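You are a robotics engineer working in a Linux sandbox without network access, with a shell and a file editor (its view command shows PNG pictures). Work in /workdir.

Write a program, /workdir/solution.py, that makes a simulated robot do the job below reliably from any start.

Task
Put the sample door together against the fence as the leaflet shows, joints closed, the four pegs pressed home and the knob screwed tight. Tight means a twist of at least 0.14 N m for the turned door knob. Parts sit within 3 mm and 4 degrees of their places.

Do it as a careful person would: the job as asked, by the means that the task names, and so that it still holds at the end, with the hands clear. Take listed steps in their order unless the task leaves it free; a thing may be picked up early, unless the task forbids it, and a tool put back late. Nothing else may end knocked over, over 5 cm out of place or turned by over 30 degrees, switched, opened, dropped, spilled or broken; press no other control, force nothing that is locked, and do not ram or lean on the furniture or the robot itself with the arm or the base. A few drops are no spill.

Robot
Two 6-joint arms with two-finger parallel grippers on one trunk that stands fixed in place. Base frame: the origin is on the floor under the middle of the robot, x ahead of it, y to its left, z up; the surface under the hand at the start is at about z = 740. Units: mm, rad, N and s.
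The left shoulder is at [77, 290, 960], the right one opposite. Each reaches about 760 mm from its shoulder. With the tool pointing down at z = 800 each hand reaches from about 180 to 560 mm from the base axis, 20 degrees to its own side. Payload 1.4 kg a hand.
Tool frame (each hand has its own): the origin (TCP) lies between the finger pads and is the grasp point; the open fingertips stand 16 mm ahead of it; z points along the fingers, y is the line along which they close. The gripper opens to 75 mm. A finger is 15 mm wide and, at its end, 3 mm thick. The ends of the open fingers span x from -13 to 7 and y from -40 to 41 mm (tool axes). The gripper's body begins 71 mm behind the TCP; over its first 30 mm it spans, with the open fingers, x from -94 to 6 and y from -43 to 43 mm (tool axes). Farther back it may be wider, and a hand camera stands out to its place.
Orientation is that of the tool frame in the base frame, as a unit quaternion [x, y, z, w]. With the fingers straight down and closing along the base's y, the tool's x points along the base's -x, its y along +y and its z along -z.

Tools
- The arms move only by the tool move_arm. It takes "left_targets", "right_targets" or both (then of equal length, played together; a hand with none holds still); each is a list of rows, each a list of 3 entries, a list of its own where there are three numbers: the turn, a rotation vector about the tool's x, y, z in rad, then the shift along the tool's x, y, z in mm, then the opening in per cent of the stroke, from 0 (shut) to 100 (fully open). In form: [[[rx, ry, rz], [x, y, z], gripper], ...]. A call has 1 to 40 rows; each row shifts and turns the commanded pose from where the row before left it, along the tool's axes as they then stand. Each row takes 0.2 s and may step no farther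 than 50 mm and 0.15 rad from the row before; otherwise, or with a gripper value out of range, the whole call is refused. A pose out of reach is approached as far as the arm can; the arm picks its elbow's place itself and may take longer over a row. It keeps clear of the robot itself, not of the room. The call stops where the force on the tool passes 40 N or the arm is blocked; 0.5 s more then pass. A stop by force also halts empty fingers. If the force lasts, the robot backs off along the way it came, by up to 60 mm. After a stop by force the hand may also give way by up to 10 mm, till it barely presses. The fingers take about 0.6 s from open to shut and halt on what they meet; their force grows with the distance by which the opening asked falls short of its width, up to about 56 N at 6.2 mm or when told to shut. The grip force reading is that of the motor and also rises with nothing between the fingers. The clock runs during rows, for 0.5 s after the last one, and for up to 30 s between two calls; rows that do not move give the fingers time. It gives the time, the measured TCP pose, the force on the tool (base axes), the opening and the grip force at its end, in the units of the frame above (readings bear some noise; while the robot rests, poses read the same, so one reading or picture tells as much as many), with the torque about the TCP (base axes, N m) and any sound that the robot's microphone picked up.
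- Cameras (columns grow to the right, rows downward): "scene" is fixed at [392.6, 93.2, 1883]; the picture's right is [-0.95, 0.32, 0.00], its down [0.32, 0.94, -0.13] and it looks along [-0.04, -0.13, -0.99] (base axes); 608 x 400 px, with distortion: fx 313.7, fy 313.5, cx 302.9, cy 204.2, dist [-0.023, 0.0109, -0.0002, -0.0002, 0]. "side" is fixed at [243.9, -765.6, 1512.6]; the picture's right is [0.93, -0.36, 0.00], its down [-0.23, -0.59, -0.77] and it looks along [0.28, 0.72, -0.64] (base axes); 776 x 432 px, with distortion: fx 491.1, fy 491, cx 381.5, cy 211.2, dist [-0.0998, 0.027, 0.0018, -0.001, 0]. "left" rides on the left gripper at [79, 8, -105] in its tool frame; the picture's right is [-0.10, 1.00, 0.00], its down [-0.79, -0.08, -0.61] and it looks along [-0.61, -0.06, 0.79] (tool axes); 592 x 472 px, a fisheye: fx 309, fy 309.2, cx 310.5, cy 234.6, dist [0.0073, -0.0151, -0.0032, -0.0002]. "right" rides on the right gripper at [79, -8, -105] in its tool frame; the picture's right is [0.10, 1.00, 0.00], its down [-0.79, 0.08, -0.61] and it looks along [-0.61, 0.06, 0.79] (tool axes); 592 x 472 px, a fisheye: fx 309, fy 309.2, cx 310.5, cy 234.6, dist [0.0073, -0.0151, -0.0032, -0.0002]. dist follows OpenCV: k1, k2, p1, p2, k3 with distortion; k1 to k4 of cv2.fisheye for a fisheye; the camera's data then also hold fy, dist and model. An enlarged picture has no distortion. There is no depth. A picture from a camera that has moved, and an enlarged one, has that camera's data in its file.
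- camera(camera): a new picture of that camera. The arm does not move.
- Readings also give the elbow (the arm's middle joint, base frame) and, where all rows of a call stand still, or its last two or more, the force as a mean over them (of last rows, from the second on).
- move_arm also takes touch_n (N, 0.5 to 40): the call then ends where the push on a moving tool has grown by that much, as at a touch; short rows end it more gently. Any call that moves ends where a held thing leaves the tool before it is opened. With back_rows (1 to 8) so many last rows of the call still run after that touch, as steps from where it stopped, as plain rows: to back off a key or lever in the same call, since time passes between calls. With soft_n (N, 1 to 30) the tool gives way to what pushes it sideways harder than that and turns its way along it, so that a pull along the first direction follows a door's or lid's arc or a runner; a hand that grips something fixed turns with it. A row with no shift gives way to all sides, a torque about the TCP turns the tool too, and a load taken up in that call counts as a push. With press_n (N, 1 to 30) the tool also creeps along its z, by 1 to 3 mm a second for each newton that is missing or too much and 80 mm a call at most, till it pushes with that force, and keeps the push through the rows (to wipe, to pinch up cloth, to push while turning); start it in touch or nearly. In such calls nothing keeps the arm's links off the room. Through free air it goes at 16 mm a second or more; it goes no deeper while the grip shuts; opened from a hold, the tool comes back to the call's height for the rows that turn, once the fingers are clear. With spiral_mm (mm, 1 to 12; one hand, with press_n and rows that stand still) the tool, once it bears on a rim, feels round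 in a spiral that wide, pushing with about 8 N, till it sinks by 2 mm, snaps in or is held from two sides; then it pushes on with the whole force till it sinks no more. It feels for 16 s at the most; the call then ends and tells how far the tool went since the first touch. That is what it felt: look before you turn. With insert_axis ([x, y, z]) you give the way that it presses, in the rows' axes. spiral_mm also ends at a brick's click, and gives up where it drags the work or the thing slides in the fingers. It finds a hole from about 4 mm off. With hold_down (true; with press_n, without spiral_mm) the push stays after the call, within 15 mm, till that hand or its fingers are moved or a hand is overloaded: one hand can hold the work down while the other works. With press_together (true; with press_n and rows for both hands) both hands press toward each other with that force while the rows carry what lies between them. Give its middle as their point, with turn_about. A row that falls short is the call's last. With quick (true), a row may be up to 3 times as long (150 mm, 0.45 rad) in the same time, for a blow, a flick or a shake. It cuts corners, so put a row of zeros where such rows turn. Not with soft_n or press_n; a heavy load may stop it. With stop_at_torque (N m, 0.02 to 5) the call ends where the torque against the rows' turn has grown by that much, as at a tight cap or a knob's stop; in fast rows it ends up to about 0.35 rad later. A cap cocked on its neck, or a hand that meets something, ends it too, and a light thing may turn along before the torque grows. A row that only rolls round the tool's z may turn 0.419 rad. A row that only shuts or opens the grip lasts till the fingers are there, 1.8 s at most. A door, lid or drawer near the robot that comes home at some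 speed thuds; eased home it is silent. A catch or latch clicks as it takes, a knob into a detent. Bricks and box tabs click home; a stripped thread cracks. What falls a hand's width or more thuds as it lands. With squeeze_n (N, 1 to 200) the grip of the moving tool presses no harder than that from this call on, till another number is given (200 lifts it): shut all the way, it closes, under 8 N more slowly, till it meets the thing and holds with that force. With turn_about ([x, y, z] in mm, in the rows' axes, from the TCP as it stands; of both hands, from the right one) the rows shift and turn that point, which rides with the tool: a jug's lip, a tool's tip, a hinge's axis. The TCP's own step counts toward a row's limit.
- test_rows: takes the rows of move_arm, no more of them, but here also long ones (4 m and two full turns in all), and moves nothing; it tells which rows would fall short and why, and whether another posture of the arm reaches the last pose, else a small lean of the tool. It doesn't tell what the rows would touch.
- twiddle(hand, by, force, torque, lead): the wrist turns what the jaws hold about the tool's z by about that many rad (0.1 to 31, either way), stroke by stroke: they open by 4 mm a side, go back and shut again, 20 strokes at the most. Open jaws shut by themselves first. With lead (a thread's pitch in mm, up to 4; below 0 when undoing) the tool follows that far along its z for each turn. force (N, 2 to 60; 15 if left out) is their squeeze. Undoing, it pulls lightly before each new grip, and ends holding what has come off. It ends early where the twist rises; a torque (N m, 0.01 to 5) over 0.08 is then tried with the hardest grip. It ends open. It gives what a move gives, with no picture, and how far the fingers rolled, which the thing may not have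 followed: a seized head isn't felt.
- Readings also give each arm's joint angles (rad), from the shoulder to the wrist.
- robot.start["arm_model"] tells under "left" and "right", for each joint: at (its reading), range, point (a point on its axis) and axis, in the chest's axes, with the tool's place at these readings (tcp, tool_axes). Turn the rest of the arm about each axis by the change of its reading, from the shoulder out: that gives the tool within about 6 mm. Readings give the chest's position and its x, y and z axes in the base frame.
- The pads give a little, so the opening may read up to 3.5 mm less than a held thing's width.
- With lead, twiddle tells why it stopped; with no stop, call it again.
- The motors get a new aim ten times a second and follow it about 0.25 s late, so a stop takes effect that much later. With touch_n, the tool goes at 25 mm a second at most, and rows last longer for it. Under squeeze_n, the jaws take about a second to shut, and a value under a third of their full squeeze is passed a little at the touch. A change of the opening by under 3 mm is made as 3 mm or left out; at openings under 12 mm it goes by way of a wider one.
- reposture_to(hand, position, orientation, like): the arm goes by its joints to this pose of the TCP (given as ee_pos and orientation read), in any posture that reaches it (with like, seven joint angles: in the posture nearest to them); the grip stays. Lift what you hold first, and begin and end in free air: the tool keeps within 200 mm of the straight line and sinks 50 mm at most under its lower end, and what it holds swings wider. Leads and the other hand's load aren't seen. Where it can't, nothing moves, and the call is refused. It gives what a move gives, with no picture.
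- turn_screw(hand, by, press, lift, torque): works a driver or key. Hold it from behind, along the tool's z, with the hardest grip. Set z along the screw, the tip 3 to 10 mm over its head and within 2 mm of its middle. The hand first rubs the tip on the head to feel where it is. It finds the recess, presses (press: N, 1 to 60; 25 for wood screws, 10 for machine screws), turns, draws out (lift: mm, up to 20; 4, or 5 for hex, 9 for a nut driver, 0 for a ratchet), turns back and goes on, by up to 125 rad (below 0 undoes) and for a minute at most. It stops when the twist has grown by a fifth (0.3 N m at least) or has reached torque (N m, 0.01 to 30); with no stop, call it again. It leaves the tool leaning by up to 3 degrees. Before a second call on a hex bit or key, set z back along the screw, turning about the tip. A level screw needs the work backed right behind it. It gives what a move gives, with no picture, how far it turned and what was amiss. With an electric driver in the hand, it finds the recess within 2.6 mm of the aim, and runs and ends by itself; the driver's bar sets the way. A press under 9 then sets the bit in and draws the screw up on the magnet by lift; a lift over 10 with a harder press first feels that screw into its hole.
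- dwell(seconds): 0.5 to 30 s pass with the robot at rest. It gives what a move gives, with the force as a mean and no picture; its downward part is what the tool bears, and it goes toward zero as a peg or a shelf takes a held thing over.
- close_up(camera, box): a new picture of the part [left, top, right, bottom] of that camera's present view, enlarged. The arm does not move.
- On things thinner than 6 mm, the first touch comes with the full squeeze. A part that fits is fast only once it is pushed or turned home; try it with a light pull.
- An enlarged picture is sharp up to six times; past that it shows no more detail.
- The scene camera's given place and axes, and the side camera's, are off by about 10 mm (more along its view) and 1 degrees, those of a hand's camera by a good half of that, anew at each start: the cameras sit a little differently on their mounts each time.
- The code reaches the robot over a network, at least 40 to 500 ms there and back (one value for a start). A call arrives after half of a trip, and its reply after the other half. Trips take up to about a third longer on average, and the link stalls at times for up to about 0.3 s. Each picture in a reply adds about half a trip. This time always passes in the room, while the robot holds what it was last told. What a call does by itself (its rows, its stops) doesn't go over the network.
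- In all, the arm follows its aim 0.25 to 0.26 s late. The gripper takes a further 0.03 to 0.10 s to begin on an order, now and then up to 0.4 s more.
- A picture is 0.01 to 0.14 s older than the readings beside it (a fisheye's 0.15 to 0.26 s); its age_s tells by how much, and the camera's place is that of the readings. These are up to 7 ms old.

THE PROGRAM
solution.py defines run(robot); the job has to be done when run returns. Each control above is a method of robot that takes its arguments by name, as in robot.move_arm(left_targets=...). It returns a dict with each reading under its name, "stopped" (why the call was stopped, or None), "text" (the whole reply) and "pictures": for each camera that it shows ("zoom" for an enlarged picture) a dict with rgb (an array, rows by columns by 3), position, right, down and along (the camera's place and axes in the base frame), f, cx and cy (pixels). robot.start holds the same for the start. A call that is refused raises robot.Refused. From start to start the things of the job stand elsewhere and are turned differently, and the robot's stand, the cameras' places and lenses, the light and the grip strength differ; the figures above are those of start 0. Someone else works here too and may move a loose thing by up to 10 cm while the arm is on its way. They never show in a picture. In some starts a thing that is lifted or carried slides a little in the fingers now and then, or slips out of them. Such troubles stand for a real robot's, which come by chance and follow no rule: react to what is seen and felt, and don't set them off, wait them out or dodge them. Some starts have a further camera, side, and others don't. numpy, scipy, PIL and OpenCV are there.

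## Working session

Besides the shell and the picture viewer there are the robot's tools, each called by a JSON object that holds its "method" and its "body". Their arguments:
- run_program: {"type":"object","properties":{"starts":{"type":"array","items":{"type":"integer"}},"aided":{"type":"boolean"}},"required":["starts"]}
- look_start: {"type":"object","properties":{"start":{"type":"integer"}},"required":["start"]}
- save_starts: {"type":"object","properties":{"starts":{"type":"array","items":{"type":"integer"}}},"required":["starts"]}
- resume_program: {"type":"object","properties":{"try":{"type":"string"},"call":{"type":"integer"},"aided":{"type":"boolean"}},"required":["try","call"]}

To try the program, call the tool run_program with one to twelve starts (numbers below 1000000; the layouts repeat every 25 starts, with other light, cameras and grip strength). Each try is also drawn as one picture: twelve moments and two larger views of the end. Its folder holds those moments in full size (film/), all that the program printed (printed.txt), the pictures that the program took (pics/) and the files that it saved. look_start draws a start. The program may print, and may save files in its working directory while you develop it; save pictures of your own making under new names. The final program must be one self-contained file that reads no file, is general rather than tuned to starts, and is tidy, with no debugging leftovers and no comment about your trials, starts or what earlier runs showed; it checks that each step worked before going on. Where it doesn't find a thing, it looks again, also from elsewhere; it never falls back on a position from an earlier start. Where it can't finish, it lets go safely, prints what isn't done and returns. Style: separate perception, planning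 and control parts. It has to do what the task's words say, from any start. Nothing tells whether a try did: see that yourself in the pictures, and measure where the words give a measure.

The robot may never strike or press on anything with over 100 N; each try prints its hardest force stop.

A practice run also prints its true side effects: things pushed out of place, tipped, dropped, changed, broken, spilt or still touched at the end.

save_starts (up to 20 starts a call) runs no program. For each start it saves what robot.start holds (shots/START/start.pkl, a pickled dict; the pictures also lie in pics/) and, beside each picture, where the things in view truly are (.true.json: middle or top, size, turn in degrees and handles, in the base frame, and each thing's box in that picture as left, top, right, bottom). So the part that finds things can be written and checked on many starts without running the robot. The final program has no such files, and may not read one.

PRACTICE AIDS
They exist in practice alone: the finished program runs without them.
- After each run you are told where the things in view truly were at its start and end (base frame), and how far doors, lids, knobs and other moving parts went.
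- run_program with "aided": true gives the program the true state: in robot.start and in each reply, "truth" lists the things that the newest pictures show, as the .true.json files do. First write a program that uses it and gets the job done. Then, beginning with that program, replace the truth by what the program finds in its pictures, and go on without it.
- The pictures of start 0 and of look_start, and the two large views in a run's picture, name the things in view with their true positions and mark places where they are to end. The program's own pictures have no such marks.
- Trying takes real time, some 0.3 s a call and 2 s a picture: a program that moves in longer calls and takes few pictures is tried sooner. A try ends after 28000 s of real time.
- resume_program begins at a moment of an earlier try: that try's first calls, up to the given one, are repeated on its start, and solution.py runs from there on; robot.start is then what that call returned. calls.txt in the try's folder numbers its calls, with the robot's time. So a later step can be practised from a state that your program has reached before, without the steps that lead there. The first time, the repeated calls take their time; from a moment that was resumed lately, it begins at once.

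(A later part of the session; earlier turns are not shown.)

```bash
cd /workdir; cat src/60_skills.py
```

```text
# ----------------------------------------------------------------------------
# Control: handling the parts
# ----------------------------------------------------------------------------

PARKED = np.array([-1.05, 0.0, 1.8, 1.3, math.pi / 2, 0.0])
LOOKOUTS = ((-40, 90, 130, 0, 0.3), (-90, 130, 100, -1.2, 0.2), (-20, 250, 90, 0, 0.3), (-20, 380, 150, 0, 0.4),
            (-140, 380, 130, 0, 0), (-140, 200, 130, 0, 0), (-140, 20, 130, 0, 0))
COARSE = spread(1.5, 1.2, 1.3, 1.5)
UNKNOWN_HEIGHT = spread(0.3, 0.01, 2, 0.03)
UP = np.array([0.0, 0.0, 1.0])
HOVER = 3.5
SLIDING_FORCE = 0.6
TIGHT = 0.2
PITCH = 0.7
PEG_SEAT = 3.0
SLIPPING_SQUEEZE = 32


class Worker:
    """Picks, places and pushes parts with one hand at a time, while the other keeps out of the way."""

    def __init__(self, robot):
        self.robot = robot
        self.bench = Bench(robot)
        self.arms = [Arm(robot, side) for side in ("left", "right")]
        self.planner = Planner(self.arms, self.bench)
        for arm in self.arms:
            arm.calibration = Calibration(arm.chain, self.bench.frame)

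    def lift_needed(self, arm, tool):
        """How far a tool pose has to rise till the hand, and what it holds, clear everything on the kit."""
        points = [carry(tool, finger_shape(0).corners), carry(tool, HAND.corners)]
        if arm.held:
            points.append(carry(tool @ arm.hold, arm.held.shape.corners))
        tops = [carry(part.pose, part.shape.corners)[:, 2].max() + 14 for part in self.bench.parts]
        return max([TRAVEL_HEIGHT] + tops) - np.vstack(points)[:, 2].min()

    def lift_off(self, arm):
        """Lift a held part a little. A peg that sits tight in its holder is pulled; anything else that sticks is left."""
        start = arm.tool
        in_holder = arm.held.kind == "peg" and abs(arm.load[1, 3] - HOLDER_Y) < 10
        for pull in (0, 5, 10, 15) if in_holder else (0,):
            arm.line(raised(start, 20), 7, pull * UP, arm.hold[:3, 3])
            if arm.tool[2, 3] > start[2, 3] + 9:
                return
        kind = arm.held.kind
        arm.line(start, force=NO_FORCE)
        self.let_go(arm)
        raise Trouble(f"the {kind} is stuck")

    def rise(self, arm):
        if arm.held and self.lift_needed(arm, arm.tool) > 30:
            self.lift_off(arm)
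        height = self.lift_needed(arm, arm.tool)
        if height > 5:
            high = raised(arm.tool, height)
            if arm.calibration.margins(np.array([arm.tool, high])).min() > 0.01:
                arm.line(high, pace=10)
            else:
                arm.dip(-height, TIP)

    def park(self, arm):
        if not arm.parked:
            self.rise(arm)
            arm.swing(arm.calibration.tool(PARKED, arm.play), pace=40)
            arm.parked = True

    def survey(self):
        for arm in self.arms:
            self.park(arm)
        self.bench.survey()

    def look_out(self, arm, x, y, z, yaw, tilt):
        """Look at the arm's own side of the kit from high up. Gives the view."""
        side = 1 if arm.side == "left" else -1
        arm.swing(pointing(x, side * y, z, side * yaw, tilt))
        return self.bench.look(arm)[0]

    def employ(self, arm):
        """Get a hand ready to move over the kit. The first time, it gets its bearings."""
        for other in self.arms:
            if other is not arm:
                self.park(other)
        arm.parked = False
        if arm.mount is None:
            arm.calibration = Calibration(arm.chain, self.bench.frame)
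            for lookout in LOOKOUTS[:3]:
                self.look_out(arm, *lookout)
        self.rise(arm)

    def scout(self, kind):
        """Look for a missing part with the hands' cameras."""
        for arm, lookout in itertools.product(self.arms, LOOKOUTS):
            if self.bench.missing(kind):
                self.employ(arm)
                with contextlib.suppress(Trouble):
                    self.bench.find_missing([self.look_out(arm, *lookout)])

    def travel(self, arm, tool):
        """Go over a tool pose. A load that juts out toward the leaflet is drawn back first."""
        self.employ(arm)
        jutting = carry(arm.load, arm.held.shape.corners)[:, 0].max() - KIT_HALF[0] if arm.held else 0
        if jutting > 10:
            arm.line(shifted(arm.tool, x=-jutting), pace=20)
        arm.swing(raised(tool, max(self.lift_needed(arm, tool), 15)))

    def reach_for(self, arm, part, tool):
        """Go over a tool pose, given in a part's frame, and look. Tells if the part lies as was thought."""
        planned = grip_frame(arm, part.kind, part.pose)
        self.travel(arm, planned @ tool)
        self.bench.inspect(arm, part)
        return np.all(np.abs(gap(planned, grip_frame(arm, part.kind, part.pose))) < spread(5, 5))

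    def pick(self, arm, part, grip):
        """Shut the fingers on a part under the hand, and see how they hold it."""
        arm.set_opening(grip.opening)
        arm.line(raised(grip_frame(arm, part.kind, part.pose) @ grip.tool, 22))
        if self.bench.look(arm, part)[1].shares[part] < 0.25:
            raise Trouble(f"the {part.kind} has gone from under the hand")
        frame = grip_frame(arm, part.kind, part.pose)
        if grip.opening - grip.width < 12:
            arm.settle(raised(frame @ grip.tool, 20), spread(1, 1, 2, 1.5), TIP)
        arm.line(frame @ grip.tool, pace=5)
        arm.settle(frame @ grip.tool, COARSE if part.kind in FLAT_PARTS else spread(0.9, 3, 1, 1.2))
        if part.kind in ROUND_PARTS:
            part.pose = frame
        if part.kind == "peg" and part.has_fallen:
            arm.dip(carry(arm.tool, finger_shape(0).corners)[:, 2].min() - part.bottom, TIP)
        arm.shut()
        if not grip.width - 7 < arm.opening < grip.width + 3:
            raise Trouble(f"the fingers missed the {part.kind}")
        self.bench.parts.remove(part)
        arm.held, arm.hold = part, clamped(part.kind, inverse(arm.tool) @ part.pose)
        part.doubt = spread(1.2, 1, 0.2, 0.6) if is_level(part) else spread(3, 6)
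        self.bench.look(arm)
        part.doubt = np.maximum(part.doubt, spread(1.5, 1.5))

    def take(self, part, goal, aside=False):
        """Pick a part up in a grip that serves at its goal, and give the arm; or only put it aside.

        On the way it may be drawn nearer, or set down for a new grip.
        """
        for _ in range(10):
            plan = self.planner.fetch(part, goal, aside)
            if plan is None:
                self.draw_near(part, goal)
                continue
            arm, grip, final = plan
            if self.reach_for(arm, part, grip.tool):
                self.pick(arm, part, grip)
                if final:
                    return arm
                self.set_down(arm, goal, aside)
                if aside:
                    return None
        raise Trouble(f"the {part.kind} doesn't stay where it is seen")

    def draw_near(self, part, goal):
        plan = self.planner.drag(part, goal) if part.kind in ("board", "tongued stile") else None
        if plan is None:
            raise Trouble(f"no hand can take the {part.kind}")
        self.shove(part, lambda: plan[1], plan[0])

    def set_down(self, arm, goal, aside=False):
        """Put the held part on a free piece of the mat."""
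        self.rise(arm)
        self.bench.look(arm)
        plan = self.planner.parking(arm, goal, aside)
        if not plan:
            raise Trouble(f"there is no free place for the {arm.held.kind}")
        arm.hold = inverse(plan[1].tool)
        self.put(arm, lambda: plan[2], spread(3, 3, 1.5, 1.5))

    def holding_at(self, arm, place):
        """The tool's pose that has the held part at a place."""
        return grip_frame(arm, arm.held.kind, place) @ inverse(arm.hold)

    def carry_to(self, arm, aim):
        """Carry the held part to over its aim, and look from there."""
        self.travel(arm, self.holding_at(arm, aim()))
        self.bench.look(arm)
        if arm.held.kind in FLAT_PARTS:
            above = self.holding_at(arm, raised(aim(), THICKNESS + 6))
            arm.line(above)
            arm.settle(above, 2 * COARSE)
        arm.line(self.holding_at(arm, raised(aim(), HOVER + 2)), pace=6)

    def line_up(self, arm, aim, tolerance, point=(0, 0, 0)):
        """Hold a point of the part just so over its aim that a dip will end there."""
        for _ in range(3):
            self.bench.look(arm)
            lever = carry(arm.hold, point)
            target = shifted(self.holding_at(arm, aim()), *(HOVER * arm.plunge(lever)))
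            if arm.is_at(target, 1.3 * tolerance, lever, dipping=True):
                return
            arm.settle(target, tolerance, lever, dipping=True)

    def put(self, arm, aim, tolerance, point=(0, 0, 0)):
        """Set the held part down on the mat. The aim is a function, as every look may correct it."""
        self.carry_to(arm, aim)
        self.line_up(arm, aim, tolerance, point)
        for _ in range(3 if arm.held.kind in FLAT_PARTS else 6):
            height = gap(aim(), arm.load)[2]
            if height > 0.6 or arm.held.kind in ROUND_PARTS:
                arm.dip(max(height + 0.6, 1.5 * (arm.held.kind in ROUND_PARTS)), arm.hold[:3, 3])
            if height - gap(aim(), arm.load)[2] < 0.4 and height < 3:
                break
        load = arm.load
        if lean_of(load) > 0.6:
            self.let_go(arm, shifted(load, z=-Body(arm.held.kind, load).bottom), level_doubt(4, 5))
        else:
            self.let_go(arm, flat(*load[:2, 3], yaw_of(load)), level_doubt(1.5, 1))

    def let_go(self, arm, place=None, doubt=UNKNOWN_HEIGHT):
        """Open the fingers on a part that rests at a place, or else level where the hand has it, and see where it is."""
        part, load = arm.held, arm.load
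        arm.held = None
        self.bench.parts.append(part)
        part.pose = place if place is not None else load if lean_of(load) > 0.6 else facing(load, yaw_of(load))
        part.doubt = doubt
        arm.set_opening(arm.opening + 2 + 2 * FINGER_ROOM)
        self.rise(arm)
        self.bench.look(arm, part)

    def withdraw(self, arm, x):
        """Draw the held part back out of the frame, turning it straight about the end that is least far in."""
        load = arm.load
        yaw = round(yaw_of(load) / math.pi) * math.pi
        behind = load[0, 3] - abs(math.sin(yaw_of(load))) * arm.held.shape.high[1]
        for place in (behind, min(x, behind)):
            arm.line(self.holding_at(arm, flat(place, load[1, 3], yaw, load[2, 3] + 0.5)), 3, NO_FORCE)
        self.bench.unsettle()

    def get_behind(self, part, aim, side, along):
        """Set the fingers just off a flat part's +x or -x side. Gives the arm and its tool's pose in the part's frame."""
        back = flat(6 * side, 0)
        for _ in range(3):
            way = self.planner.way(part, pushers(part.kind, side, along), [part.pose @ back, aim()])
            if way is None:
                raise Trouble(f"no hand can push the {part.kind}")
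            arm, grip = way
            if self.reach_for(arm, part, back @ grip.tool):
                arm.set_opening(grip.opening)
                start = part.pose @ back
                arm.line(start @ grip.tool, pace=6)
                arm.settle(start @ grip.tool, spread(1.2, 1, 1.3, 1.5), TIP)
                return arm, shifted(grip.tool, y=-arm.error(start @ grip.tool, TIP)[:3] @ start[:3, 1])
        raise Trouble(f"the {part.kind} doesn't stay where it is seen")

    def note_push(self, arm, part, tool):
        reached = arm.tool @ inverse(tool)
        part.pose, part.doubt = flat(*reached[:2, 3], yaw_of(reached)), level_doubt(2.5, 2)
        self.bench.unsettle()

    def guide(self, arm, part, aim, tool, mouth):
        """Push a stile over the tips of both tenons by short steps, looking after each to keep it on its line.

        Gives the tool's pose in the stile's frame as corrected, and whether the stile went on squarely.
        """
        x, y = part.pose[:2, 3]
        reached = []
        for _ in range(12):
            x = min(x + 4, part.pose[0, 3] + 8)
            y = np.clip(y + np.clip(aim()[1, 3] - part.pose[1, 3], -3, 3), part.pose[1, 3] - 6, part.pose[1, 3] + 6)
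            arm.line(flat(x, y) @ tool, 3, np.array([SLIDING_FORCE, 0, 0]))
            before = part.pose
            self.note_push(arm, part, tool)
            part.pose = flat(max(before[0, 3], part.pose[0, 3]), before[1, 3])
            self.bench.look(arm, part)
            square = abs(yaw_of(part.pose)) < 0.025
            reached.append(part.pose[0, 3])
            if reached[-1] > mouth + (6 if square else 0) or (len(reached) > 4 and np.ptp(reached[-4:]) < 1):
                break
        return shifted(tool, y=y - part.pose[1, 3]), square and reached[-1] > mouth - 1

    def shove(self, part, aim, side, force=0.0, along=0, mouth=None):
        """Slide a flat part over the mat to its aim, with the fingers against its +x or -x side."""
        arm, tool = self.get_behind(part, aim, side, along)
        square = True
        if mouth is not None:
            tool, square = self.guide(arm, part, aim, tool, mouth)
        if square:
            start, place = part.pose, aim()
            direction = -side * place[:3, 0]
            length = np.linalg.norm(gap(start, place)[:3])
            for way in [*np.arange(10, length - 4, 20), length]:
                target = blend(start, place, way / max(length, 1e-6)) @ tool
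                arm.line(target, 5, NO_FORCE)
                short = arm.error(target, TIP)[:3] @ direction
                if short > 7:
                    break
            if force:
                arm.line(shifted(target, *(direction * (1 - short))), 5, force * direction)
            self.note_push(arm, part, tool)
        arm.line(raised(part.pose @ flat(6 * side, 0) @ tool, 4), force=NO_FORCE)
        self.rise(arm)
        self.bench.look(arm, part)

    def steer(self, rail, side, place):
        """Swing a rail's free end sideways to where a pose has it, by shutting the fingers round its tenon."""
        way = self.planner.way(rail, tenon_grips(side), [place])
        if way is None:
            raise Trouble("no hand can reach the rail's tenon")
        arm, grip = way
        self.travel(arm, place @ grip.tool)
        arm.set_opening(grip.opening)
        arm.line(place @ grip.tool, pace=6)
        self.bench.look(arm)
        arm.settle(place @ grip.tool, np.r_[2, 0.5, spread(0, 1.5, 1.5, 2)[2:]], TIP)
        arm.set_opening(grip.width - 0.5)
        arm.set_opening(grip.opening)
        self.bench.unsettle()
        self.rise(arm)
        self.bench.look(arm, rail)

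    def seek(self, arm, aim):
        """Lower the held peg till it goes into its hole, or the knob till it drops over the stud."""
        for _ in range(3):
            self.carry_to(arm, aim)
            seeker = Seeker()
            for _ in range(4):
                self.line_up(arm, lambda: shifted(aim(), *seeker.best()), spread(0.4, 5, 1.2, 1.3))
                for _ in range(2):
                    if gap(aim(), arm.load)[2] > -2.5:
                        arm.dip(gap(aim(), arm.load)[2] + 4, arm.hold[:3, 3])
                if arm.held.kind == "peg" and self.sink(arm, aim()) > 5.5:
                    return
                eye = self.bench.look(arm)[0].pose[:3, 3]
                foot, rim = arm.held.pose[:3, 3], aim()[:3, 3]
                if arm.held.kind == "knob" and foot[2] < rim[2] - 2.2:
                    return
                touching = eye + (foot - eye) * (eye[2] - rim[2]) / (eye[2] - foot[2])
                arm.hold = inverse(arm.tool) @ shifted(arm.load, *(touching - foot))
                seeker.missed((touching - rim)[:2])
                arm.dip(-HOVER, arm.hold[:3, 3])
        raise Trouble(f"the {arm.held.kind} doesn't find its seat")

    def sink(self, arm, hole):
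        """Let the held peg down its hole with a light push. Gives how deep it has gone."""
        force = 0.0
        while force < 9 and arm.load[2, 3] > PEG_SEAT + 0.5:
            height = arm.load[2, 3]
            target = self.holding_at(arm, pose((*hole[:2, 3], max(height - 4, PEG_SEAT - 2))))
            arm.line(target, 2, -force * UP, arm.hold[:3, 3])
            if arm.load[2, 3] > height - 1.5:
                force += 4
        arm.relax()
        return hole[2, 3] - arm.load[2, 3]

    def press(self, arm, snaps):
        """Press the held peg harder and harder till more snaps than these have been heard.

        Where the wrist is too soft for a push straight down, the push leans away from the shoulder.
        """
        joints, point = arm.joints, carry(arm.hold, (0, 0, (THICKNESS - PEG_SEAT) / 2))
        bearing = arm.calibration.bearing(arm.load)
        for force, sway in [(force, 0) for force in range(9, 31, 3)] + [(28, -0.08), (28, 0.08), (24, 0), (30, 0)]:
            pushes = (rotation((0, 0, bearing)) @ (share, sway, -1) * force for share in np.arange(0.05, 0.56, 0.05))
            push = next((push for push in pushes if arm.can_push(joints, push, point)), None)
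            if arm.snaps == snaps and push is not None:
                arm.push(joints, push, point)
        arm.push(joints, NO_FORCE, point)
        self.bench.unsettle()

    def start_thread(self, arm, stud):
        """Set the held knob on the stud and turn it with a push, so that its thread takes."""
        tool = flat(0, 0, -heading(inverse(arm.hold))) @ inverse(arm.hold)
        first, last = self.planner.sweep(arm, stud(), tool)
        arm.hold = inverse(flat(0, 0, first - arm.calibration.bearing(stud())) @ tool)
        self.seek(arm, stud)
        arm.line(arm.tool, force=-4 * UP, point=arm.hold[:3, 3])
        arm.orbit(arm.tool, arm.load[:3, 3], last - first, force=-8 * UP)
        arm.relax()
        self.bench.unsettle()
        self.bench.look(arm)
        if arm.load[2, 3] > STUD_TOP - 4:
            raise Trouble("the knob hasn't gone down over the stud")
        self.let_go(arm)

    def close_on(self, arm, knob, stud, tool, squeeze):
        """Look at the knob between the open fingers, and shut them on it."""
        knob.pose, knob.doubt = pose((*stud()[:2, 3], knob.pose[2, 3])), spread(0.7, 0.01, 1.5, 0.03)
        self.bench.unsettle()
        self.bench.look(arm, knob)
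        arm.settle(facing(knob.pose, heading(arm.tool)) @ tool, spread(1, 10, 1.3, 1.5))
        arm.shut(squeeze)
        if not 24 < arm.opening < 34:
            raise Trouble("the fingers missed the knob")

    def screw(self, arm, knob, stud, grip):
        """Screw the knob down, stroke by stroke, in a grip that slips once it is tight.

        A first stroke with open fingers shows how much of the twist comes from the arm's own friction.
        """
        first, last = self.planner.sweep(arm, knob.pose, grip.tool)
        self.travel(arm, facing(knob.pose, first) @ grip.tool)
        arm.set_opening(grip.opening)
        self.bench.look(arm)
        arm.line(facing(knob.pose, first) @ grip.tool, pace=5)
        arm.orbit(facing(knob.pose, first) @ grip.tool, knob.pose[:3, 3], last - first)
        friction, squeeze, tight_strokes = arm.twist, SLIPPING_SQUEEZE, 0
        for _ in range(math.ceil(12 * math.tau / (first - last))):
            arm.orbit(facing(knob.pose, last) @ grip.tool, knob.pose[:3, 3], first - last)
            self.close_on(arm, knob, stud, grip.tool, squeeze)
            push = 6 if knob.pose[2, 3] > STUD_TOP - 7.5 else 2
            arm.orbit(arm.tool, knob.pose[:3, 3], last - first, PITCH * (last - first) / math.tau, -push * UP)
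            tight_strokes = tight_strokes + 1 if arm.twist - friction > TIGHT else 0
            if not tight_strokes and knob.pose[2, 3] < THICKNESS + 1 and arm.twist - friction > TIGHT / 2:
                squeeze += 6
            arm.relax()
            arm.set_opening(grip.opening)
            if tight_strokes == 2:
                break
        self.bench.unsettle()
        self.rise(arm)
        self.bench.look(arm, knob)
        if tight_strokes < 2 or knob.pose[2, 3] > THICKNESS + 2:
            raise Trouble("the knob hasn't come tight on its seat")

    def recover(self):
        """After trouble, get both hands empty and clear of the parts."""
        self.bench.stale = True
        for arm in (arm for arm in self.arms if not arm.parked):
            if arm.held and arm.is_shut:
                arm.held.pose, arm.held.doubt = arm.load, UNKNOWN_HEIGHT
                self.bench.parts += [arm.held] * bool(arm.held.bottom < ground(self.bench.bodies, arm.held.middle))
                arm.held = None
            if arm.held:
                self.unload(arm)
            else:
                arm.relax()
                arm.set_opening(arm.opening + 10)
            self.rise(arm)

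    def unload(self, arm):
        """Let go of a part safely: where it is if it stands on something, else on a free piece of the mat."""
        arm.relax()
        part = arm.held
        part.pose = arm.load
        clear = part.bottom - float(ground(self.bench.bodies, part.middle))
        if clear > 2:
            try:
                return self.set_down(arm, Goal([], usual_grips(part.kind)), aside=True)
            except Trouble:
                if not arm.held or arm.is_shut:
                    raise
            part.pose = arm.load
            arm.dip(part.bottom - float(ground(self.bench.bodies, part.middle)), arm.hold[:3, 3])
        return self.let_go(arm)
```

```bash
cd /workdir; cat src/70_job.py; cat dev/exp_press.py
```

```text
# ----------------------------------------------------------------------------
# The job
# ----------------------------------------------------------------------------

TRIES = 8


class Job:
    """Does whatever the bench shows to be next in the leaflet's order, till nothing is left."""

    def __init__(self, robot):
        self.worker = Worker(robot)
        self.bench = self.worker.bench
        self.door = Door(self.bench)
        self.begun = set()
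        self.tries = collections.Counter()
        self.pushes = collections.Counter()
        self.silent = collections.Counter()
        self.closed_at = None
        self.tight = False

    def next_step(self):
        """What isn't done yet, and the method with its arguments that does it; None when the door is finished."""
        filled, strays = self.door.filled(), self.door.strays()
        empty = next((slot for slot in SLOTS if slot not in filled), None)
        short = self.short_slots(filled)
        holes = [] if empty else [functools.partial(self.door.hole, slot, side, filled[slot]) for slot, side in HOLES]
        pegged = [self.door.standing_at("peg", hole()) in self.bench.built_in for hole in holes]
        wanted = empty.kind if empty else "knob" if all(pegged) else "peg"
        if strays and (short or [part.kind for part in strays] != [wanted]):
            return f"clearing the {strays[0].kind} out of the way", self.clear, strays[0]
        upcoming = TONGUED if TONGUED in filled and filled[TONGUED].pose[0, 3] < TONGUED.mouth - 10 else empty
        crooked = set(short) <= {upcoming} and self.crooked_rail(upcoming, filled)
        if crooked:
            return f"squaring the rails for {upcoming.name}", self.square, crooked, filled
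        if short:
            last = list(filled)[-1]
            slot = next((slot for slot in short if slot in RAILS and last is not TONGUED), last)
            return f"pushing {slot.name} home", self.push_home, slot, filled[slot]
        if empty:
            return f"laying {empty.name}", self.lay, empty
        if not all(pegged):
            number = pegged.index(False)
            return f"pressing peg {number + 1} home", self.fit_peg, holes[number], filled[HOLES[number][0]]
        if not self.tight:
            return "screwing the knob tight", self.fit_knob, functools.partial(self.door.stud, filled[TONGUED])
        return None

    def short_slots(self, filled):
        """The slots whose parts have yet to be pushed home.

        The tongued stile takes all others along. It is closed by a firm push, and again if it has given since.
        """
        if TONGUED in filled and filled[TONGUED].pose[0, 3] > TONGUED.mouth:
            return [TONGUED] if self.closed_at is None or filled[TONGUED].pose[0, 3] < self.closed_at - 0.9 else []
        return [slot for slot, part in filled.items() if slot.lacking(part) > 2.5]

    def crooked_rail(self, slot, filled):
        """The rail whose rear tenon has to be set right before a slot's part can come in; None if both will do."""
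        if slot not in (*BOARDS, TONGUED):
            return None
        outward = [(self.door.tenon(rail, filled[rail], -1)[1] - filled[GROOVED].pose[1, 3]) * side - HOLE_Y
                   for rail, side in zip(RAILS, both(1))]
        narrowest, widest, skew = (-1.2, 1.2, 2.5) if slot is TONGUED else (-2.5, 6, 3.5)
        if narrowest < sum(outward) < widest and abs(outward[1] - outward[0]) / 2 < skew:
            return None
        return RAILS[np.argmax(np.abs(outward))]

    def choose(self, kind, goal):
        """The loose part of a kind to take next: one that is in the way, else the nearest that a hand can take."""
        if not any(part.kind == kind for part in self.door.loose()):
            self.worker.survey()
            self.worker.scout(kind)
        strays = self.door.strays()
        parts = sorted((part for part in self.door.loose() if part.kind == kind),
                       key=lambda part: (part not in strays, not is_level(part), round(part.middle[0] / 20), -abs(part.middle[1])))
        if not parts:
            raise Trouble(f"no loose {kind} is to be seen")
        return next((part for part in parts if len(parts) == 1 or self.worker.planner.fetch(part, goal)), parts[0])

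    def clear(self, part):
        self.worker.take(part, Goal([], usual_grips(part.kind)), aside=True)

    def lay(self, slot, part=None):
        """Set a part down at the entry of its slot. One that has got stuck on its way in is drawn back first."""
        arm = self.worker.take(part or self.choose(slot.kind, slot.goal), slot.goal)
        if part and arm.load[0, 3] > slot.entry[0, 3] + 2:
            self.worker.withdraw(arm, slot.entry[0, 3])
        self.pushes[slot] = 0
        tolerance = spread(1.5, 1.5, 1.2, 1) if slot in BOARDS else np.r_[1.5, 0.6, spread(0, 0.7, 1.2, 1)[2:]]
        point = (-slot.rear * 99, 1, 0) if slot in RAILS else (0, 0, 0)
        self.worker.put(arm, lambda: self.door.entry(slot), tolerance, point)

    def push_home(self, slot, part):
        """Push a part home, more firmly the second time. If it stays short after that, lay it anew."""
        tries = self.pushes[slot]
        self.pushes[slot] += 1
        if tries >= (4 if slot is TONGUED else 2) and slot.lacking(part) > 2.5 and not self.door.pegged:
            self.lay(slot, part)
        elif slot is TONGUED:
            self.close(part)
        else:
            self.worker.shove(part, lambda: self.door.home(slot, part), slot.rear, 8.0 if tries else 3.0)
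        if slot.lacking(part) <= 2.5:
            self.pushes[slot] = 0
            filled = self.door.filled()
            for held in RAILS if slot is TONGUED else {slot} & {*BOARDS}:
                self.bench.tie(filled[held], filled[GROOVED], filled[GROOVED].pose @ inverse(GROOVED.place) @ held.place)

    def close(self, stile):
        """Push the tongued stile over the tenons. If one end hangs back, that end is pushed level first."""
        x, yaw = stile.pose[0, 3], yaw_of(stile.pose)
        if abs(yaw) > 0.02 and TONGUED.mouth - 3 < x < TONGUED.place[0, 3] - 4:
            aim = flat(x + HOLE_Y * abs(yaw) + 2, 3 * self.door.middle_line(TONGUED) - 2 * stile.pose[1, 3])
            self.worker.shove(stile, lambda: aim, TONGUED.rear, 4.0, along=math.copysign(80, yaw))
            return
        self.worker.shove(stile, lambda: self.door.home(TONGUED, stile), TONGUED.rear, 8.0,
                          mouth=TONGUED.mouth if x < TONGUED.mouth + 4 else None)
        if TONGUED.lacking(stile) <= 2:
            self.closed_at = min(stile.pose[0, 3], TONGUED.place[0, 3] + 0.3)
        elif stile.pose[0, 3] < TONGUED.mouth:
            self.pushes[TONGUED] += 1

    def square(self, slot, filled):
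        rail = filled[slot]
        place = shifted(slot.place, x=-slot.lacking(rail), y=filled[GROOVED].pose[1, 3])
        self.worker.steer(rail, slot.rear, place)

    def fit_peg(self, hole, stile):
        """A peg is home once it has been heard to snap in. If it stays high, the frame is closed again first."""
        goal = Goal([hole(), raised(hole(), PEG_SEAT - THICKNESS)], usual_grips("peg"))
        standing = self.door.standing_at("peg", hole())
        peg = standing or self.choose("peg", goal)
        arm = self.worker.take(peg, goal)
        snaps = arm.snaps
        if standing:
            self.worker.sink(arm, hole())
        else:
            self.worker.seek(arm, hole)
        self.door.pegged = self.door.filled()
        self.bench.built_in.update(self.door.pegged.values())
        self.worker.press(arm, snaps)
        height = max(arm.load[2, 3], PEG_SEAT)
        self.worker.let_go(arm, pose((*hole()[:2, 3], height)))
        if arm.snaps == snaps:
            if height > PEG_SEAT + 3:
                self.closed_at = None
                raise Trouble("the peg sticks in its hole")
            self.silent[peg] += 1
            if self.silent[peg] < 3:
                raise Trouble("the peg hasn't snapped in")
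            print(f"While {self.task}: it is down as far as it goes, but it wasn't heard to snap in.")
        self.bench.tie(peg, stile, raised(hole(), PEG_SEAT - THICKNESS))

    def fit_knob(self, stud):
        goal = Goal([raised(stud(), -8)], round_grips("knob", (TURNING_TILT,)))
        knob = self.door.standing_at("knob", stud())
        if knob is None:
            knob = self.choose("knob", goal)
            self.worker.start_thread(self.worker.take(knob, goal), stud)
        self.bench.built_in.add(knob)
        grip = goal.grips[0]
        arm = max(self.worker.arms, key=lambda arm: np.subtract(*self.worker.planner.sweep(arm, knob.pose, grip.tool))
                  - 0.8 * arm.parked)
        self.worker.screw(arm, knob, stud, grip)
        self.tight, self.closed_at = True, None

    def advance(self):
        """Do the next step. Tells if there was none left."""
        if self.bench.stale:
            self.worker.survey()
        step = self.next_step()
        if step is None:
            return True
        self.task, method, *arguments = step
        if self.task not in self.begun:
            self.begun.add(self.task)
            self.tries.clear()
        self.tries[self.task] += 1
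        method(*arguments)
        return False

    def run(self):
        self.task = "finding the parts"
        for _ in range(120):
            try:
                if self.advance():
                    self.worker.survey()
                    if self.next_step() is None:
                        print("The door is finished.")
                        return
            except Trouble as trouble:
                print(f"While {self.task}: {trouble}.")
                self.tries["trouble"] += 0.4
                with contextlib.suppress(Trouble):
                    self.worker.recover()
            if max(self.tries.values(), default=0) > TRIES:
                break
        print(f"Not done: {self.task} and the steps after it.")
        with contextlib.suppress(Trouble):
            self.worker.recover()
            for arm in self.worker.arms:
                self.worker.park(arm)


def run(robot):
    Job(robot).run()
import sys; sys.path.insert(0,'/workdir/dev')
from harness import *
import lib
def raw(arm,commands,**opt):
    rows=[arm.row(arm.chain.place(c)) for c in commands]; arm.command=commands[-1]
    r=arm.robot.move_arm(**{arm.side+'_targets':rows},**opt); arm.read(r)
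    bad=r['stopped'] or any('out of reach' in k for k in r)
    if bad: arm.find_command(2*FRICTION_LAG)
    return bad
def press(self,arm,snaps):
    joints,point=arm.joints,carry(arm.hold,(0,0,(THICKNESS-PEG_SEAT)/2)); R=rotation((0,0,arm.calibration.bearing(arm.load)))
    base=joints+arm.lag.lead(joints,0); last=NO_FORCE
    for force in range(9,37,3):
        p=next((q for q in (R@(s,0,-1)*force for s in np.arange(0.05,0.26,0.05)) if arm.can_push(joints,q,point)),None)
        if arm.snaps==snaps and p is not None: arm.push(joints,p,point); last=p
    for force in range(int(-last[2])+4,70,4):
        if arm.snaps!=snaps: break
        peak=R@(0.2,0,-1)*force; a=arm.command; b=base+arm.leaning(joints,peak,point); pre=base+arm.leaning(joints,last,point)
        def steps(a,b):
            g=gap(arm.chain.place(a),arm.chain.place(b)); n=int(max(np.linalg.norm(g[:3])/140,np.linalg.norm(g[3:])/.42))+1
            return list(np.linspace(a,b,n+1)[1:])
        lead=gap(arm.chain.place(joints),arm.chain.place(b)); t=G.t
        bad=raw(arm,[*steps(a,b),b,*steps(b,pre),pre],quick=True)
        log('BLOW',force,'lead %.0f mm %.1f deg'%(np.linalg.norm(lead[:3]),np.degrees(np.linalg.norm(lead[3:]))),'dt %.1f'%(G.t-t),'F',arm.reply[arm.side+'_wrist_force'],'load',ps(arm.load),'SNAP' if arm.snaps!=snaps else '')
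        if bad: arm.push(joints,last,point)
    arm.push(joints,NO_FORCE,point); self.bench.unsettle()
Worker.press=press
def go(robot,table):
    k=[t for t in robot.start.get('truth',[])]
    def f(r):
        j=restore(table); G.stop=lambda j,st:'knob' in st[0] or j.tries['trouble']>0
        j.run()
    guarded(f,robot)
```

```bash
cd /workdir; cat src/38_bench.py src/35_search.py
```

```text
# ----------------------------------------------------------------------------
# Perception: keeping track of the bench
# ----------------------------------------------------------------------------

LIKELY_KIT = flat(485, -30, 0, TABLE_HEIGHT + KIT_HEIGHT)
LEAST_DOUBT = level_doubt(0.3, 0.12)
STILL_THERE = 0.28


class Trouble(Exception):
    """A step didn't work out."""


def on_sight_line(eye, seen, before):
    """A picture hardly tells how far off a small thing is. In the hand it stays put, or it slides along its axis."""
    sight, away = unit(seen[:3, 3] - eye), before[:3, 3] - eye
    distance = sight @ away
    if np.linalg.norm(distance * sight - away) > 1.6 and abs(sight @ before[:3, 2]) < 0.9:
        distance = np.linalg.lstsq(np.stack([sight, before[:3, 2]], axis=1), away, rcond=None)[0][0]
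    return pose(eye + distance * sight, seen[:3, :3])


class Bench:
    """Where the kit and its parts are, as the cameras have shown them."""

    def __init__(self, robot):
        self.robot = robot
        self.kit = Body("kit", np.eye(4))
        self.parts = []
        self.built_in = set()
        self.ties = {}
        self.frame = LIKELY_KIT
        self.felt = {}
        self.stale = True

    @property
    def bodies(self):
        return [self.kit] + self.parts

    def others(self, *parts):
        return [body for body in self.bodies if body not in parts]

    def of_kind(self, kind):
        return [part for part in self.parts if part.kind == kind]

    def missing(self, kind):
        return LOOSE_PARTS[kind] - len(self.of_kind(kind))

    def tie(self, part, host, place):
        """A part that sits fast on another is no longer judged by itself: it goes where its host goes."""
        self.built_in.add(part)
        self.ties[part] = host, inverse(host.pose) @ place
        self.move_tied()

    def move_tied(self):
        for part, (host, place) in self.ties.items():
            part.pose = host.pose @ place

    def unsettle(self):
        """After a push, any part of the door may have moved a little."""
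        for part in self.parts:
            if abs(part.middle[1]) < 140:
                part.doubt = np.maximum(part.doubt, level_doubt(1.2, 1))

    def overview(self):
        """Enlarged views of the kit and the table round it from the scene camera."""
        picture = self.robot.camera(camera="scene")["pictures"]["scene"]
        whole = find_kit(picture, self.frame)
        if whole is None:
            raise Trouble("the kit board doesn't show in the scene camera")
        self.frame = stated_pose(picture) @ inverse(whole.pose)
        views = []
        for y in (-310, 0, 310):
            corners = whole.pixels(np.array(box((-230, 190), (y - 190, y + 190), (0,)), float))
            limits = np.r_[np.maximum(corners.min(axis=0), 0), np.minimum(corners.max(axis=0), whole.size - 1)]
            picture = self.robot.close_up(camera="scene", box=[int(limit) for limit in limits])["pictures"]["zoom"]
            place = inverse(self.frame) @ stated_pose(picture)
            view = View(picture, place, about_origin(place, np.diag(spread(2, 0.2, 4, 0.3) ** 2)))
            view.balance([self.kit], whole.felt)
            Fit(view, self.bodies, [self.kit], {}, (5, 4, 3, 2))
            views.append(view)
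        return views

    def survey(self):
        """With both hands empty and out of the way, check the known parts and find the missing ones."""
        views = self.overview()
        known, self.parts, unsure = self.parts, [], []
        holder = [Body("peg", flat(x, HOLDER_Y, 0, PEG_FOOT), level_doubt(0.5, 0.01)) for x in HOLDER_XS]
        for part in known or [Body("grooved stile", flat(FENCE_X - 19, 0), level_doubt(2, 1))] + holder:
            view, rest = clearest(views, part.middle), [self.kit] + [other for other in known if other is not part]
            seen = Body(part.kind, part.pose, np.maximum(part.doubt, level_doubt(1.5, 1)))
            if part not in self.ties and examine(view, rest, seen)[0] > STILL_THERE:
                if np.linalg.norm(seen.middle - part.middle) > 2:
                    part.pose, part.doubt = seen.pose, seen.doubt
                self.parts.append(part)
            elif part in self.built_in:
                self.parts.append(part)
            elif (standing_out(view, rest + [part], part) or 0) > 0.4:
                unsure.append(part)
        self.move_tied()
        self.find_missing(views)
        for part in unsure:
            if self.missing(part.kind) and not any(overlap(part, other) for other in self.parts):
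                self.parts.append(part)
        self.stale = False

    def find_missing(self, views):
        for kind in LOOSE_PARTS:
            if self.missing(kind):
                self.parts += search(views, self.bodies, kind, self.missing(kind))

    def hand_view(self, arm):
        """A picture from a hand, set where the arm's calibration has it."""
        picture = arm.picture()
        if arm.mount is None:
            rough = View(picture, arm.tool @ arm.stated_mount, None)
            rough.balance(self.bodies + hand_bodies(arm.tool, arm.opening))
            arm.mount = fit_mount(picture, arm.stated_mount, np.diag(spread(6, 0.4) ** 2), arm.opening, rough.felt)[0].pose
        camera, covariance = arm.calibration.expect(arm.joints, arm.play, arm.mount)
        view = View(picture, camera, covariance, hand_bodies(arm.tool, arm.opening))
        if arm.held:
            arm.held.pose = arm.tool @ arm.hold
            view.riders.append(arm.held)
        view.balance(self.bodies + view.riders, self.felt.get(arm.side))
        return view

    def align(self, view, unsure):
        """Fit a hand's camera, and the parts, to its picture."""
        bodies = self.bodies + view.riders
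        wanted = [body for body in bodies if body.kind not in ("fingers", "palm") and body not in self.ties]
        priors = {item: item.pose for item in [view] + wanted}
        ahead = carry(view.pose, [[0, 0, 150]])
        if pixel_doubt(view, ahead, view.pose[:3, 3], view.covariance) > 5:
            place_camera(view, bodies)
            view.balance(bodies, view.felt)
            priors.update({rider: rider.pose for rider in view.riders})
        fit = Fit(view, bodies, wanted, priors)
        for body in (body for body in unsure if body in wanted):
            alone = fit_alone(view, bodies, body, fit.priors[body])
            if alone.beats(fit, body):
                fit = Fit(view, bodies, wanted, fit.priors | {body: alone.priors[body]}, (4, 2.5, 2))
            body.pose = fit.poses[body]
        return fit

    def look(self, arm, *unsure):
        """Look through a hand's camera. This corrects the arm's calibration, the parts in view and the one held."""
        view = self.hand_view(arm)
        unsure = [*unsure, arm.held] if arm.held else unsure
        before = {body: body.pose for body in self.parts + view.riders}
        expected, covariance = view.pose, view.covariance
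        for widening in (1, 3, 8):
            view.covariance = covariance * widening ** 2
            fit = self.align(view, unsure)
            if fit.share > 0.4:
                break
            view.pose = expected
            for body, place in before.items():
                body.pose = place
        else:
            raise Trouble(f"the kit doesn't show as expected in the {arm.side} camera")
        arm.calibration.learn(view.pose, fit.covariance)
        self.felt[arm.side] = view.felt
        if arm.held:
            tool = view.pose @ inverse(arm.mount)
            if arm.held.kind in ROUND_PARTS and arm.held.doubt[2] > 1:
                arm.held.pose = on_sight_line(view.pose[:3, 3], arm.held.pose, tool @ arm.hold)
            arm.hold = inverse(tool) @ arm.held.pose
        for part in (part for part in self.parts if part not in self.ties):
            if fit.counts[part] > 100 and fit.shares[part] < 0.4:
                self.follow(view, part, fit.shares[part])
            elif fit.shares[part] > 0.3 and is_level(part):
                part.doubt = np.maximum(fit.doubts[part], LEAST_DOUBT)
            elif not is_level(part):
                bring_to_rest(part, view.pose[:3, 3], self.others(part))
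        self.move_tied()
        return view, fit

    def follow(self, view, part, share):
        """Look near by for a part that fits badly where it was."""
        seen = Body(part.kind, part.pose, np.maximum(part.doubt, level_doubt(6, 3)))
        score = examine(view, self.others(part), seen)[0]
        if score > max(FOUND, share + 0.1):
            part.pose, part.doubt = seen.pose, np.maximum(part.doubt, level_doubt(1, 0.5))
        elif share < 0.2:
            self.stale = True

    def inspect(self, arm, part):
        """Look at a part before touching it: is it there, and which way round? If not, is it near by?"""
        part.doubt = np.maximum(part.doubt, level_doubt(2, 1.5))
        view, _ = self.look(arm, part)
        others = self.others(part)
        options = [Body(part.kind, part.pose, np.maximum(part.doubt, level_doubt(2, 1.5)))]
        if part.kind in FLAT_PARTS:
            options.append(reversed_body(options[0]))
            if at_the_edge(*part.middle[:2]).any():
                options += layings(part.kind, *part.middle[:2], yaw_of(part.pose), others)
        elif part.bottom > ground(others, part.middle) - 2:
            options += postures(part.kind, view.pose[:3, 3], part.middle, others)
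        score, seen = likeliest(view, others, options)
        if score < STILL_THERE:
            self.stale = True
            seen = next(iter(search([view], others, part.kind, 1)), None)
        if seen is None:
            raise Trouble(f"the {part.kind} isn't where it was")
        if seen is not options[0]:
            part.pose, part.doubt = seen.pose, seen.doubt

# ----------------------------------------------------------------------------
# Perception: finding things
# ----------------------------------------------------------------------------

LOOSE_PARTS = {"grooved stile": 1, "tongued stile": 1, "rail": 2, "board": 4, "knob": 1, "peg": 4}
SEARCH_HALF = KIT_HALF + (130, 150)
FOUND = 0.4
PLAIN = 0.6
RESTING_LEANS = {"peg": (0, 90), "knob": (0, 74, 90, 180)}


def level_doubt(shift, turn_deg):
    """The doubt of a thing that is known to stand squarely on something level."""
    return spread(shift, turn_deg, 0.05, 0.03)


def is_level(body):
    return body.doubt[3] < 0.01


def ground(bodies, points):
    """The height of whatever lies highest at these places."""
    sky = np.array([0, 0, 5e4])
    rays = unit(points.reshape(-1, 3) * (1, 1, 0) - sky)
    reach = cast(bodies, sky, rays)[0]
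    return np.maximum(sky[2] + reach * rays[:, 2], -KIT_HEIGHT).reshape(points.shape[:-1])


def resting(kind, x, y, yaw, bodies):
    """How a flat part with its middle over (x, y) would lie on the kit, the table and these bodies."""
    shape = SHAPES[kind]
    sole = shape.corners[shape.corners[:, 2] < 0.1]
    xs, ys = (np.linspace(low, high, int((high - low) / 6) + 2) for low, high in zip(sole.min(0)[:2], sole.max(0)[:2]))
    sole = np.array(box(xs, ys, (0,))) - (0, 0, THICKNESS / 2)
    rolls, pitches = np.radians(np.arange(-39, 40, 3)), np.radians(np.arange(-12, 12.1, 1.5))
    leans = [(a, b, 0) for a in rolls for b in pitches] if len(xs) > len(ys) else [(b, a, 0) for a in rolls for b in pitches]
    turns = rotation((0, 0, yaw)) @ rotation(leans)
    points = np.einsum("kij,nj->kni", turns, sole) + (x, y, 0)
    heights = (ground(bodies, points) - points[..., 2]).max(axis=1)
    best = np.argmin(heights + np.linalg.norm(leans, axis=1))
    place = pose((x, y, heights[best]), turns[best]) @ pose((0, 0, -THICKNESS / 2))
    near_edge = abs(np.max(np.abs((x, y)) - KIT_HALF)) < 6
    sure = lean_of(place) < 0.01 and not near_edge
    return Body(kind, place, level_doubt(3, 2) if sure else spread(4, 3, 4, 9))


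def bring_to_rest(body, eye, bodies):
    """A picture hardly tells how far off a part is. One that leans is moved along the line of sight till it touches."""
    sight = body.middle - eye
    for _ in range(0 if is_level(body) else 2):
        points = carry(body.pose, body.shape.points)
        heights = points[:, 2] - ground(bodies, points)
        clear = min(heights[points[:, 2].argmin()], np.percentile(heights, 5))
        body.pose = shifted(body.pose, *(sight / -sight[2] * np.clip(clear, -4, 4)))


def leaning_over(kind, lean):
    """The pose of a round part that rests on the mat with its middle over the origin and its top toward +x."""
    body = Body(kind, pose(turn=rotation((0, lean, 0))) @ pose(-SHAPES[kind].middle))
    return shifted(body.pose, z=-body.bottom)


def postures(kind, eye, spot, bodies):
    """The ways in which a round part may stand or lie if an eye sees its middle toward a spot. Upright comes first."""
    options = []
    for lean in np.radians(RESTING_LEANS[kind]):
        lying = math.sin(lean) > 0.5
        place, middle = leaning_over(kind, lean), spot
        for _ in range(2):
            floor = float(ground(bodies, middle))
            height = floor + carry(place, SHAPES[kind].middle)[2]
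            middle = eye + (spot - eye) * (eye[2] - height) / (eye[2] - spot[2])
        options += [Body(kind, flat(*middle[:2], yaw, floor) @ place, level_doubt(3, 12 if lying else 0.01))
                    for yaw in np.radians(np.arange(0, 360, 30) if lying else [0])]
    return options


def plan_view(views, bodies, material, height, cell):
    """A map from above of where the views show a material that none of the bodies accounts for."""
    xs, ys = (np.arange(-half, half, cell) for half in SEARCH_HALF)
    points = np.stack(np.meshgrid(xs, ys, [height], indexing="ij"), axis=-1).reshape(-1, 3)
    total, count = np.zeros(len(points)), np.full(len(points), 1e-6)
    for view in views:
        pixels = view.pixels(points)
        shown = np.flatnonzero(view.shows(pixels))
        belief = sample(view.belief[material], pixels[shown])
        likely = belief > 0.1
        eye = view.pose[:3, 3]
        met = cast(bodies + view.riders, eye, unit(points[shown[likely]] - eye))[2]
        belief[likely] *= ~np.isin(met, (material, BLACK))
        total[shown] += belief
        count[shown] += 1
    return (total / count).reshape(len(xs), len(ys)).astype(np.float32)


def stencil(shape, place, cell, border):
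    """Weights that take the mean over a shape's outline from above, less the mean of a border round it."""
    half = int((np.linalg.norm(shape.high - shape.low) / 2 + border) / cell) + 2
    inside = np.zeros((2 * half + 1,) * 2, np.uint8)
    for solid in shape.solids:
        corners = (carry(place, solid.corners)[:, 1::-1] / cell + half) * 16
        cv2.fillConvexPoly(inside, cv2.convexHull(corners.round().astype(np.int32)), 1, shift=4)
    away = cv2.distanceTransform(1 - inside, cv2.DIST_L2, 3) * cell
    rim = (away > 0.3 * border) & (away <= border)
    return (inside / inside.sum() - rim / rim.sum()).astype(np.float32)


def peaks(chart, cell, shape, lying, yaws, border, count):
    """The best places (score, x, y, yaw) for a shape on a map."""
    scores = np.array([cv2.filter2D(chart, -1, stencil(shape, flat(0, 0, yaw) @ lying, cell, border),
                                    borderType=cv2.BORDER_CONSTANT) for yaw in yaws])
    best = scores.max(axis=0)
    found = []
    for _ in range(count):
        i, j = np.unravel_index(best.argmax(), best.shape)
        found.append((best[i, j], i * cell - SEARCH_HALF[0], j * cell - SEARCH_HALF[1], yaws[scores[:, i, j].argmax()]))
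        cv2.circle(best, (int(j), int(i)), int(25 / cell), -1.0, -1)
    return found


def find_kit(picture, guess):
    """A view of the kit from a fixed camera, found from a guess of the kit's pose in the base frame."""
    kit = Body("kit", np.eye(4))
    view = View(picture, inverse(guess) @ stated_pose(picture), np.diag(spread(20, 1.0) ** 2))
    view.balance([kit])
    chart = sum(plan_view([view], [], material, 0, 5) for material in (FELT, PINE, CEDAR))
    score, x, y, yaw = peaks(chart, 5, kit.shape, np.eye(4), np.radians(np.arange(-20, 21, 2)), 25, 1)[0]
    view.move(inverse(flat(x, y, yaw)) @ view.pose)
    view.balance([kit])
    view.covariance = about_origin(view.pose, np.diag(spread(6, 1.0, 12, 1.0) ** 2))
    Fit(view, [kit], [kit], {}, (5, 4, 3, 2))
    return view if score > 0.3 else None


def about_origin(place, covariance):
    """The covariance of a pose that rides on a frame with the given covariance."""
    lever = np.vstack([motion(place[None, :3, 3], np.zeros(3))[0], np.eye(6)[3:]])
    return lever @ covariance @ lever.T + FIXED_CAMERA


def examine(view, bodies, body):
    """Fit one body to a view whose camera is known. Tells how well it fits, from 0 to 1, and its edges' evidence."""
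    everything = bodies + view.riders + [body] * (body not in bodies)
    fit = fit_alone(view, everything, body, body.pose)
    return fit.shares[body] * math.sqrt(standing_out(view, everything, body) or 0.0), fit.evidence[body]


def clearest(views, point):
    return min(views, key=lambda view: np.max(np.abs(view.pixels(point) / view.size - 0.5)))


def reversed_body(body):
    """A flat part turned end for end in its place."""
    return Body(body.kind, body.pose @ flat(0, 0, math.pi), body.doubt)


def at_the_edge(x, y):
    """Which way is outward, for a flat part that may lean on the kit's edge; zero elsewhere."""
    return np.sign((x, y)) * (np.abs(np.abs((x, y)) - KIT_HALF - 12) < 24)


def layings(kind, x, y, yaw, bodies):
    """The ways in which a flat part may lie about a place: either way round, over the kit's edge or on other parts."""
    outward = at_the_edge(x, y)
    options = [resting(kind, *((x, y) + shift * outward), yaw, bodies[:1])
               for shift in (0, 5, -5, -10)[:4 if outward.any() else 1]]
    if any(overlap(options[0], other) for other in bodies[1:]):
        options.append(resting(kind, x, y, yaw, bodies))
    return options + [reversed_body(option) for option in options]


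def guesses(views, bodies, kind, count):
    """Poses in which a missing thing may lie, by the outline of its colour."""
    shape = SHAPES[kind]
    material = shape.solids[0].material
    yaws = np.radians(np.arange(0, 180, 5))
    if kind in FLAT_PARTS:
        chart = plan_view(views, bodies, material, THICKNESS - 4, 2.5)
        for score, x, y, yaw in peaks(chart, 2.5, shape, np.eye(4), yaws, 12, count):
            if score > 0.25:
                yield layings(kind, x, y, yaw, bodies)
        return
    chart = plan_view(views, bodies, material, shape.high[0], 1.5)
    for score, x, y, _ in peaks(chart, 1.5, shape, leaning_over(kind, math.pi / 2), yaws[::3], 8, count):
        if score > 0.2:
            spot = np.array([x, y, shape.high[0]])
            yield postures(kind, clearest(views, spot).pose[:3, 3], spot, bodies)


def likeliest(view, bodies, options):
    """The score and the body of the option that a view bears out best. A round part that plainly stands does so."""
    rated = []
    for body in options:
        rated.append((*examine(view, bodies, body), body))
        if body.kind in ROUND_PARTS and not body.has_fallen and rated[-1][0] > PLAIN:
            return rated[-1][0], body
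    least = 0.75 * max(score for score, _, _ in rated)
    score, _, body = max((rating for rating in rated if rating[0] >= least),
                         key=lambda rating: rating[1] * (1 if is_level(rating[2]) else 0.9))
    bring_to_rest(body, view.pose[:3, 3], bodies)
    return score, body


def overlap(body, other):
    """Whether two bodies claim the same room."""
    if np.linalg.norm(body.middle - other.middle) < 6:
        return True
    core = body.middle + 0.6 * (carry(body.pose, body.shape.points) - body.middle)
    return depth_in(other, core).max() > 2


def search(views, bodies, kind, missing):
    """Find up to so many things of a kind that the bodies don't account for."""
    rated = [likeliest(clearest(views, options[0].middle), bodies, options)
             for options in guesses(views, bodies, kind, missing + 2)]
    found = []
    for score, body in sorted(rated, key=lambda pair: -pair[0]):
        if score > FOUND and not any(overlap(body, other) for other in found):
            found.append(body)
    return found[:missing]
```

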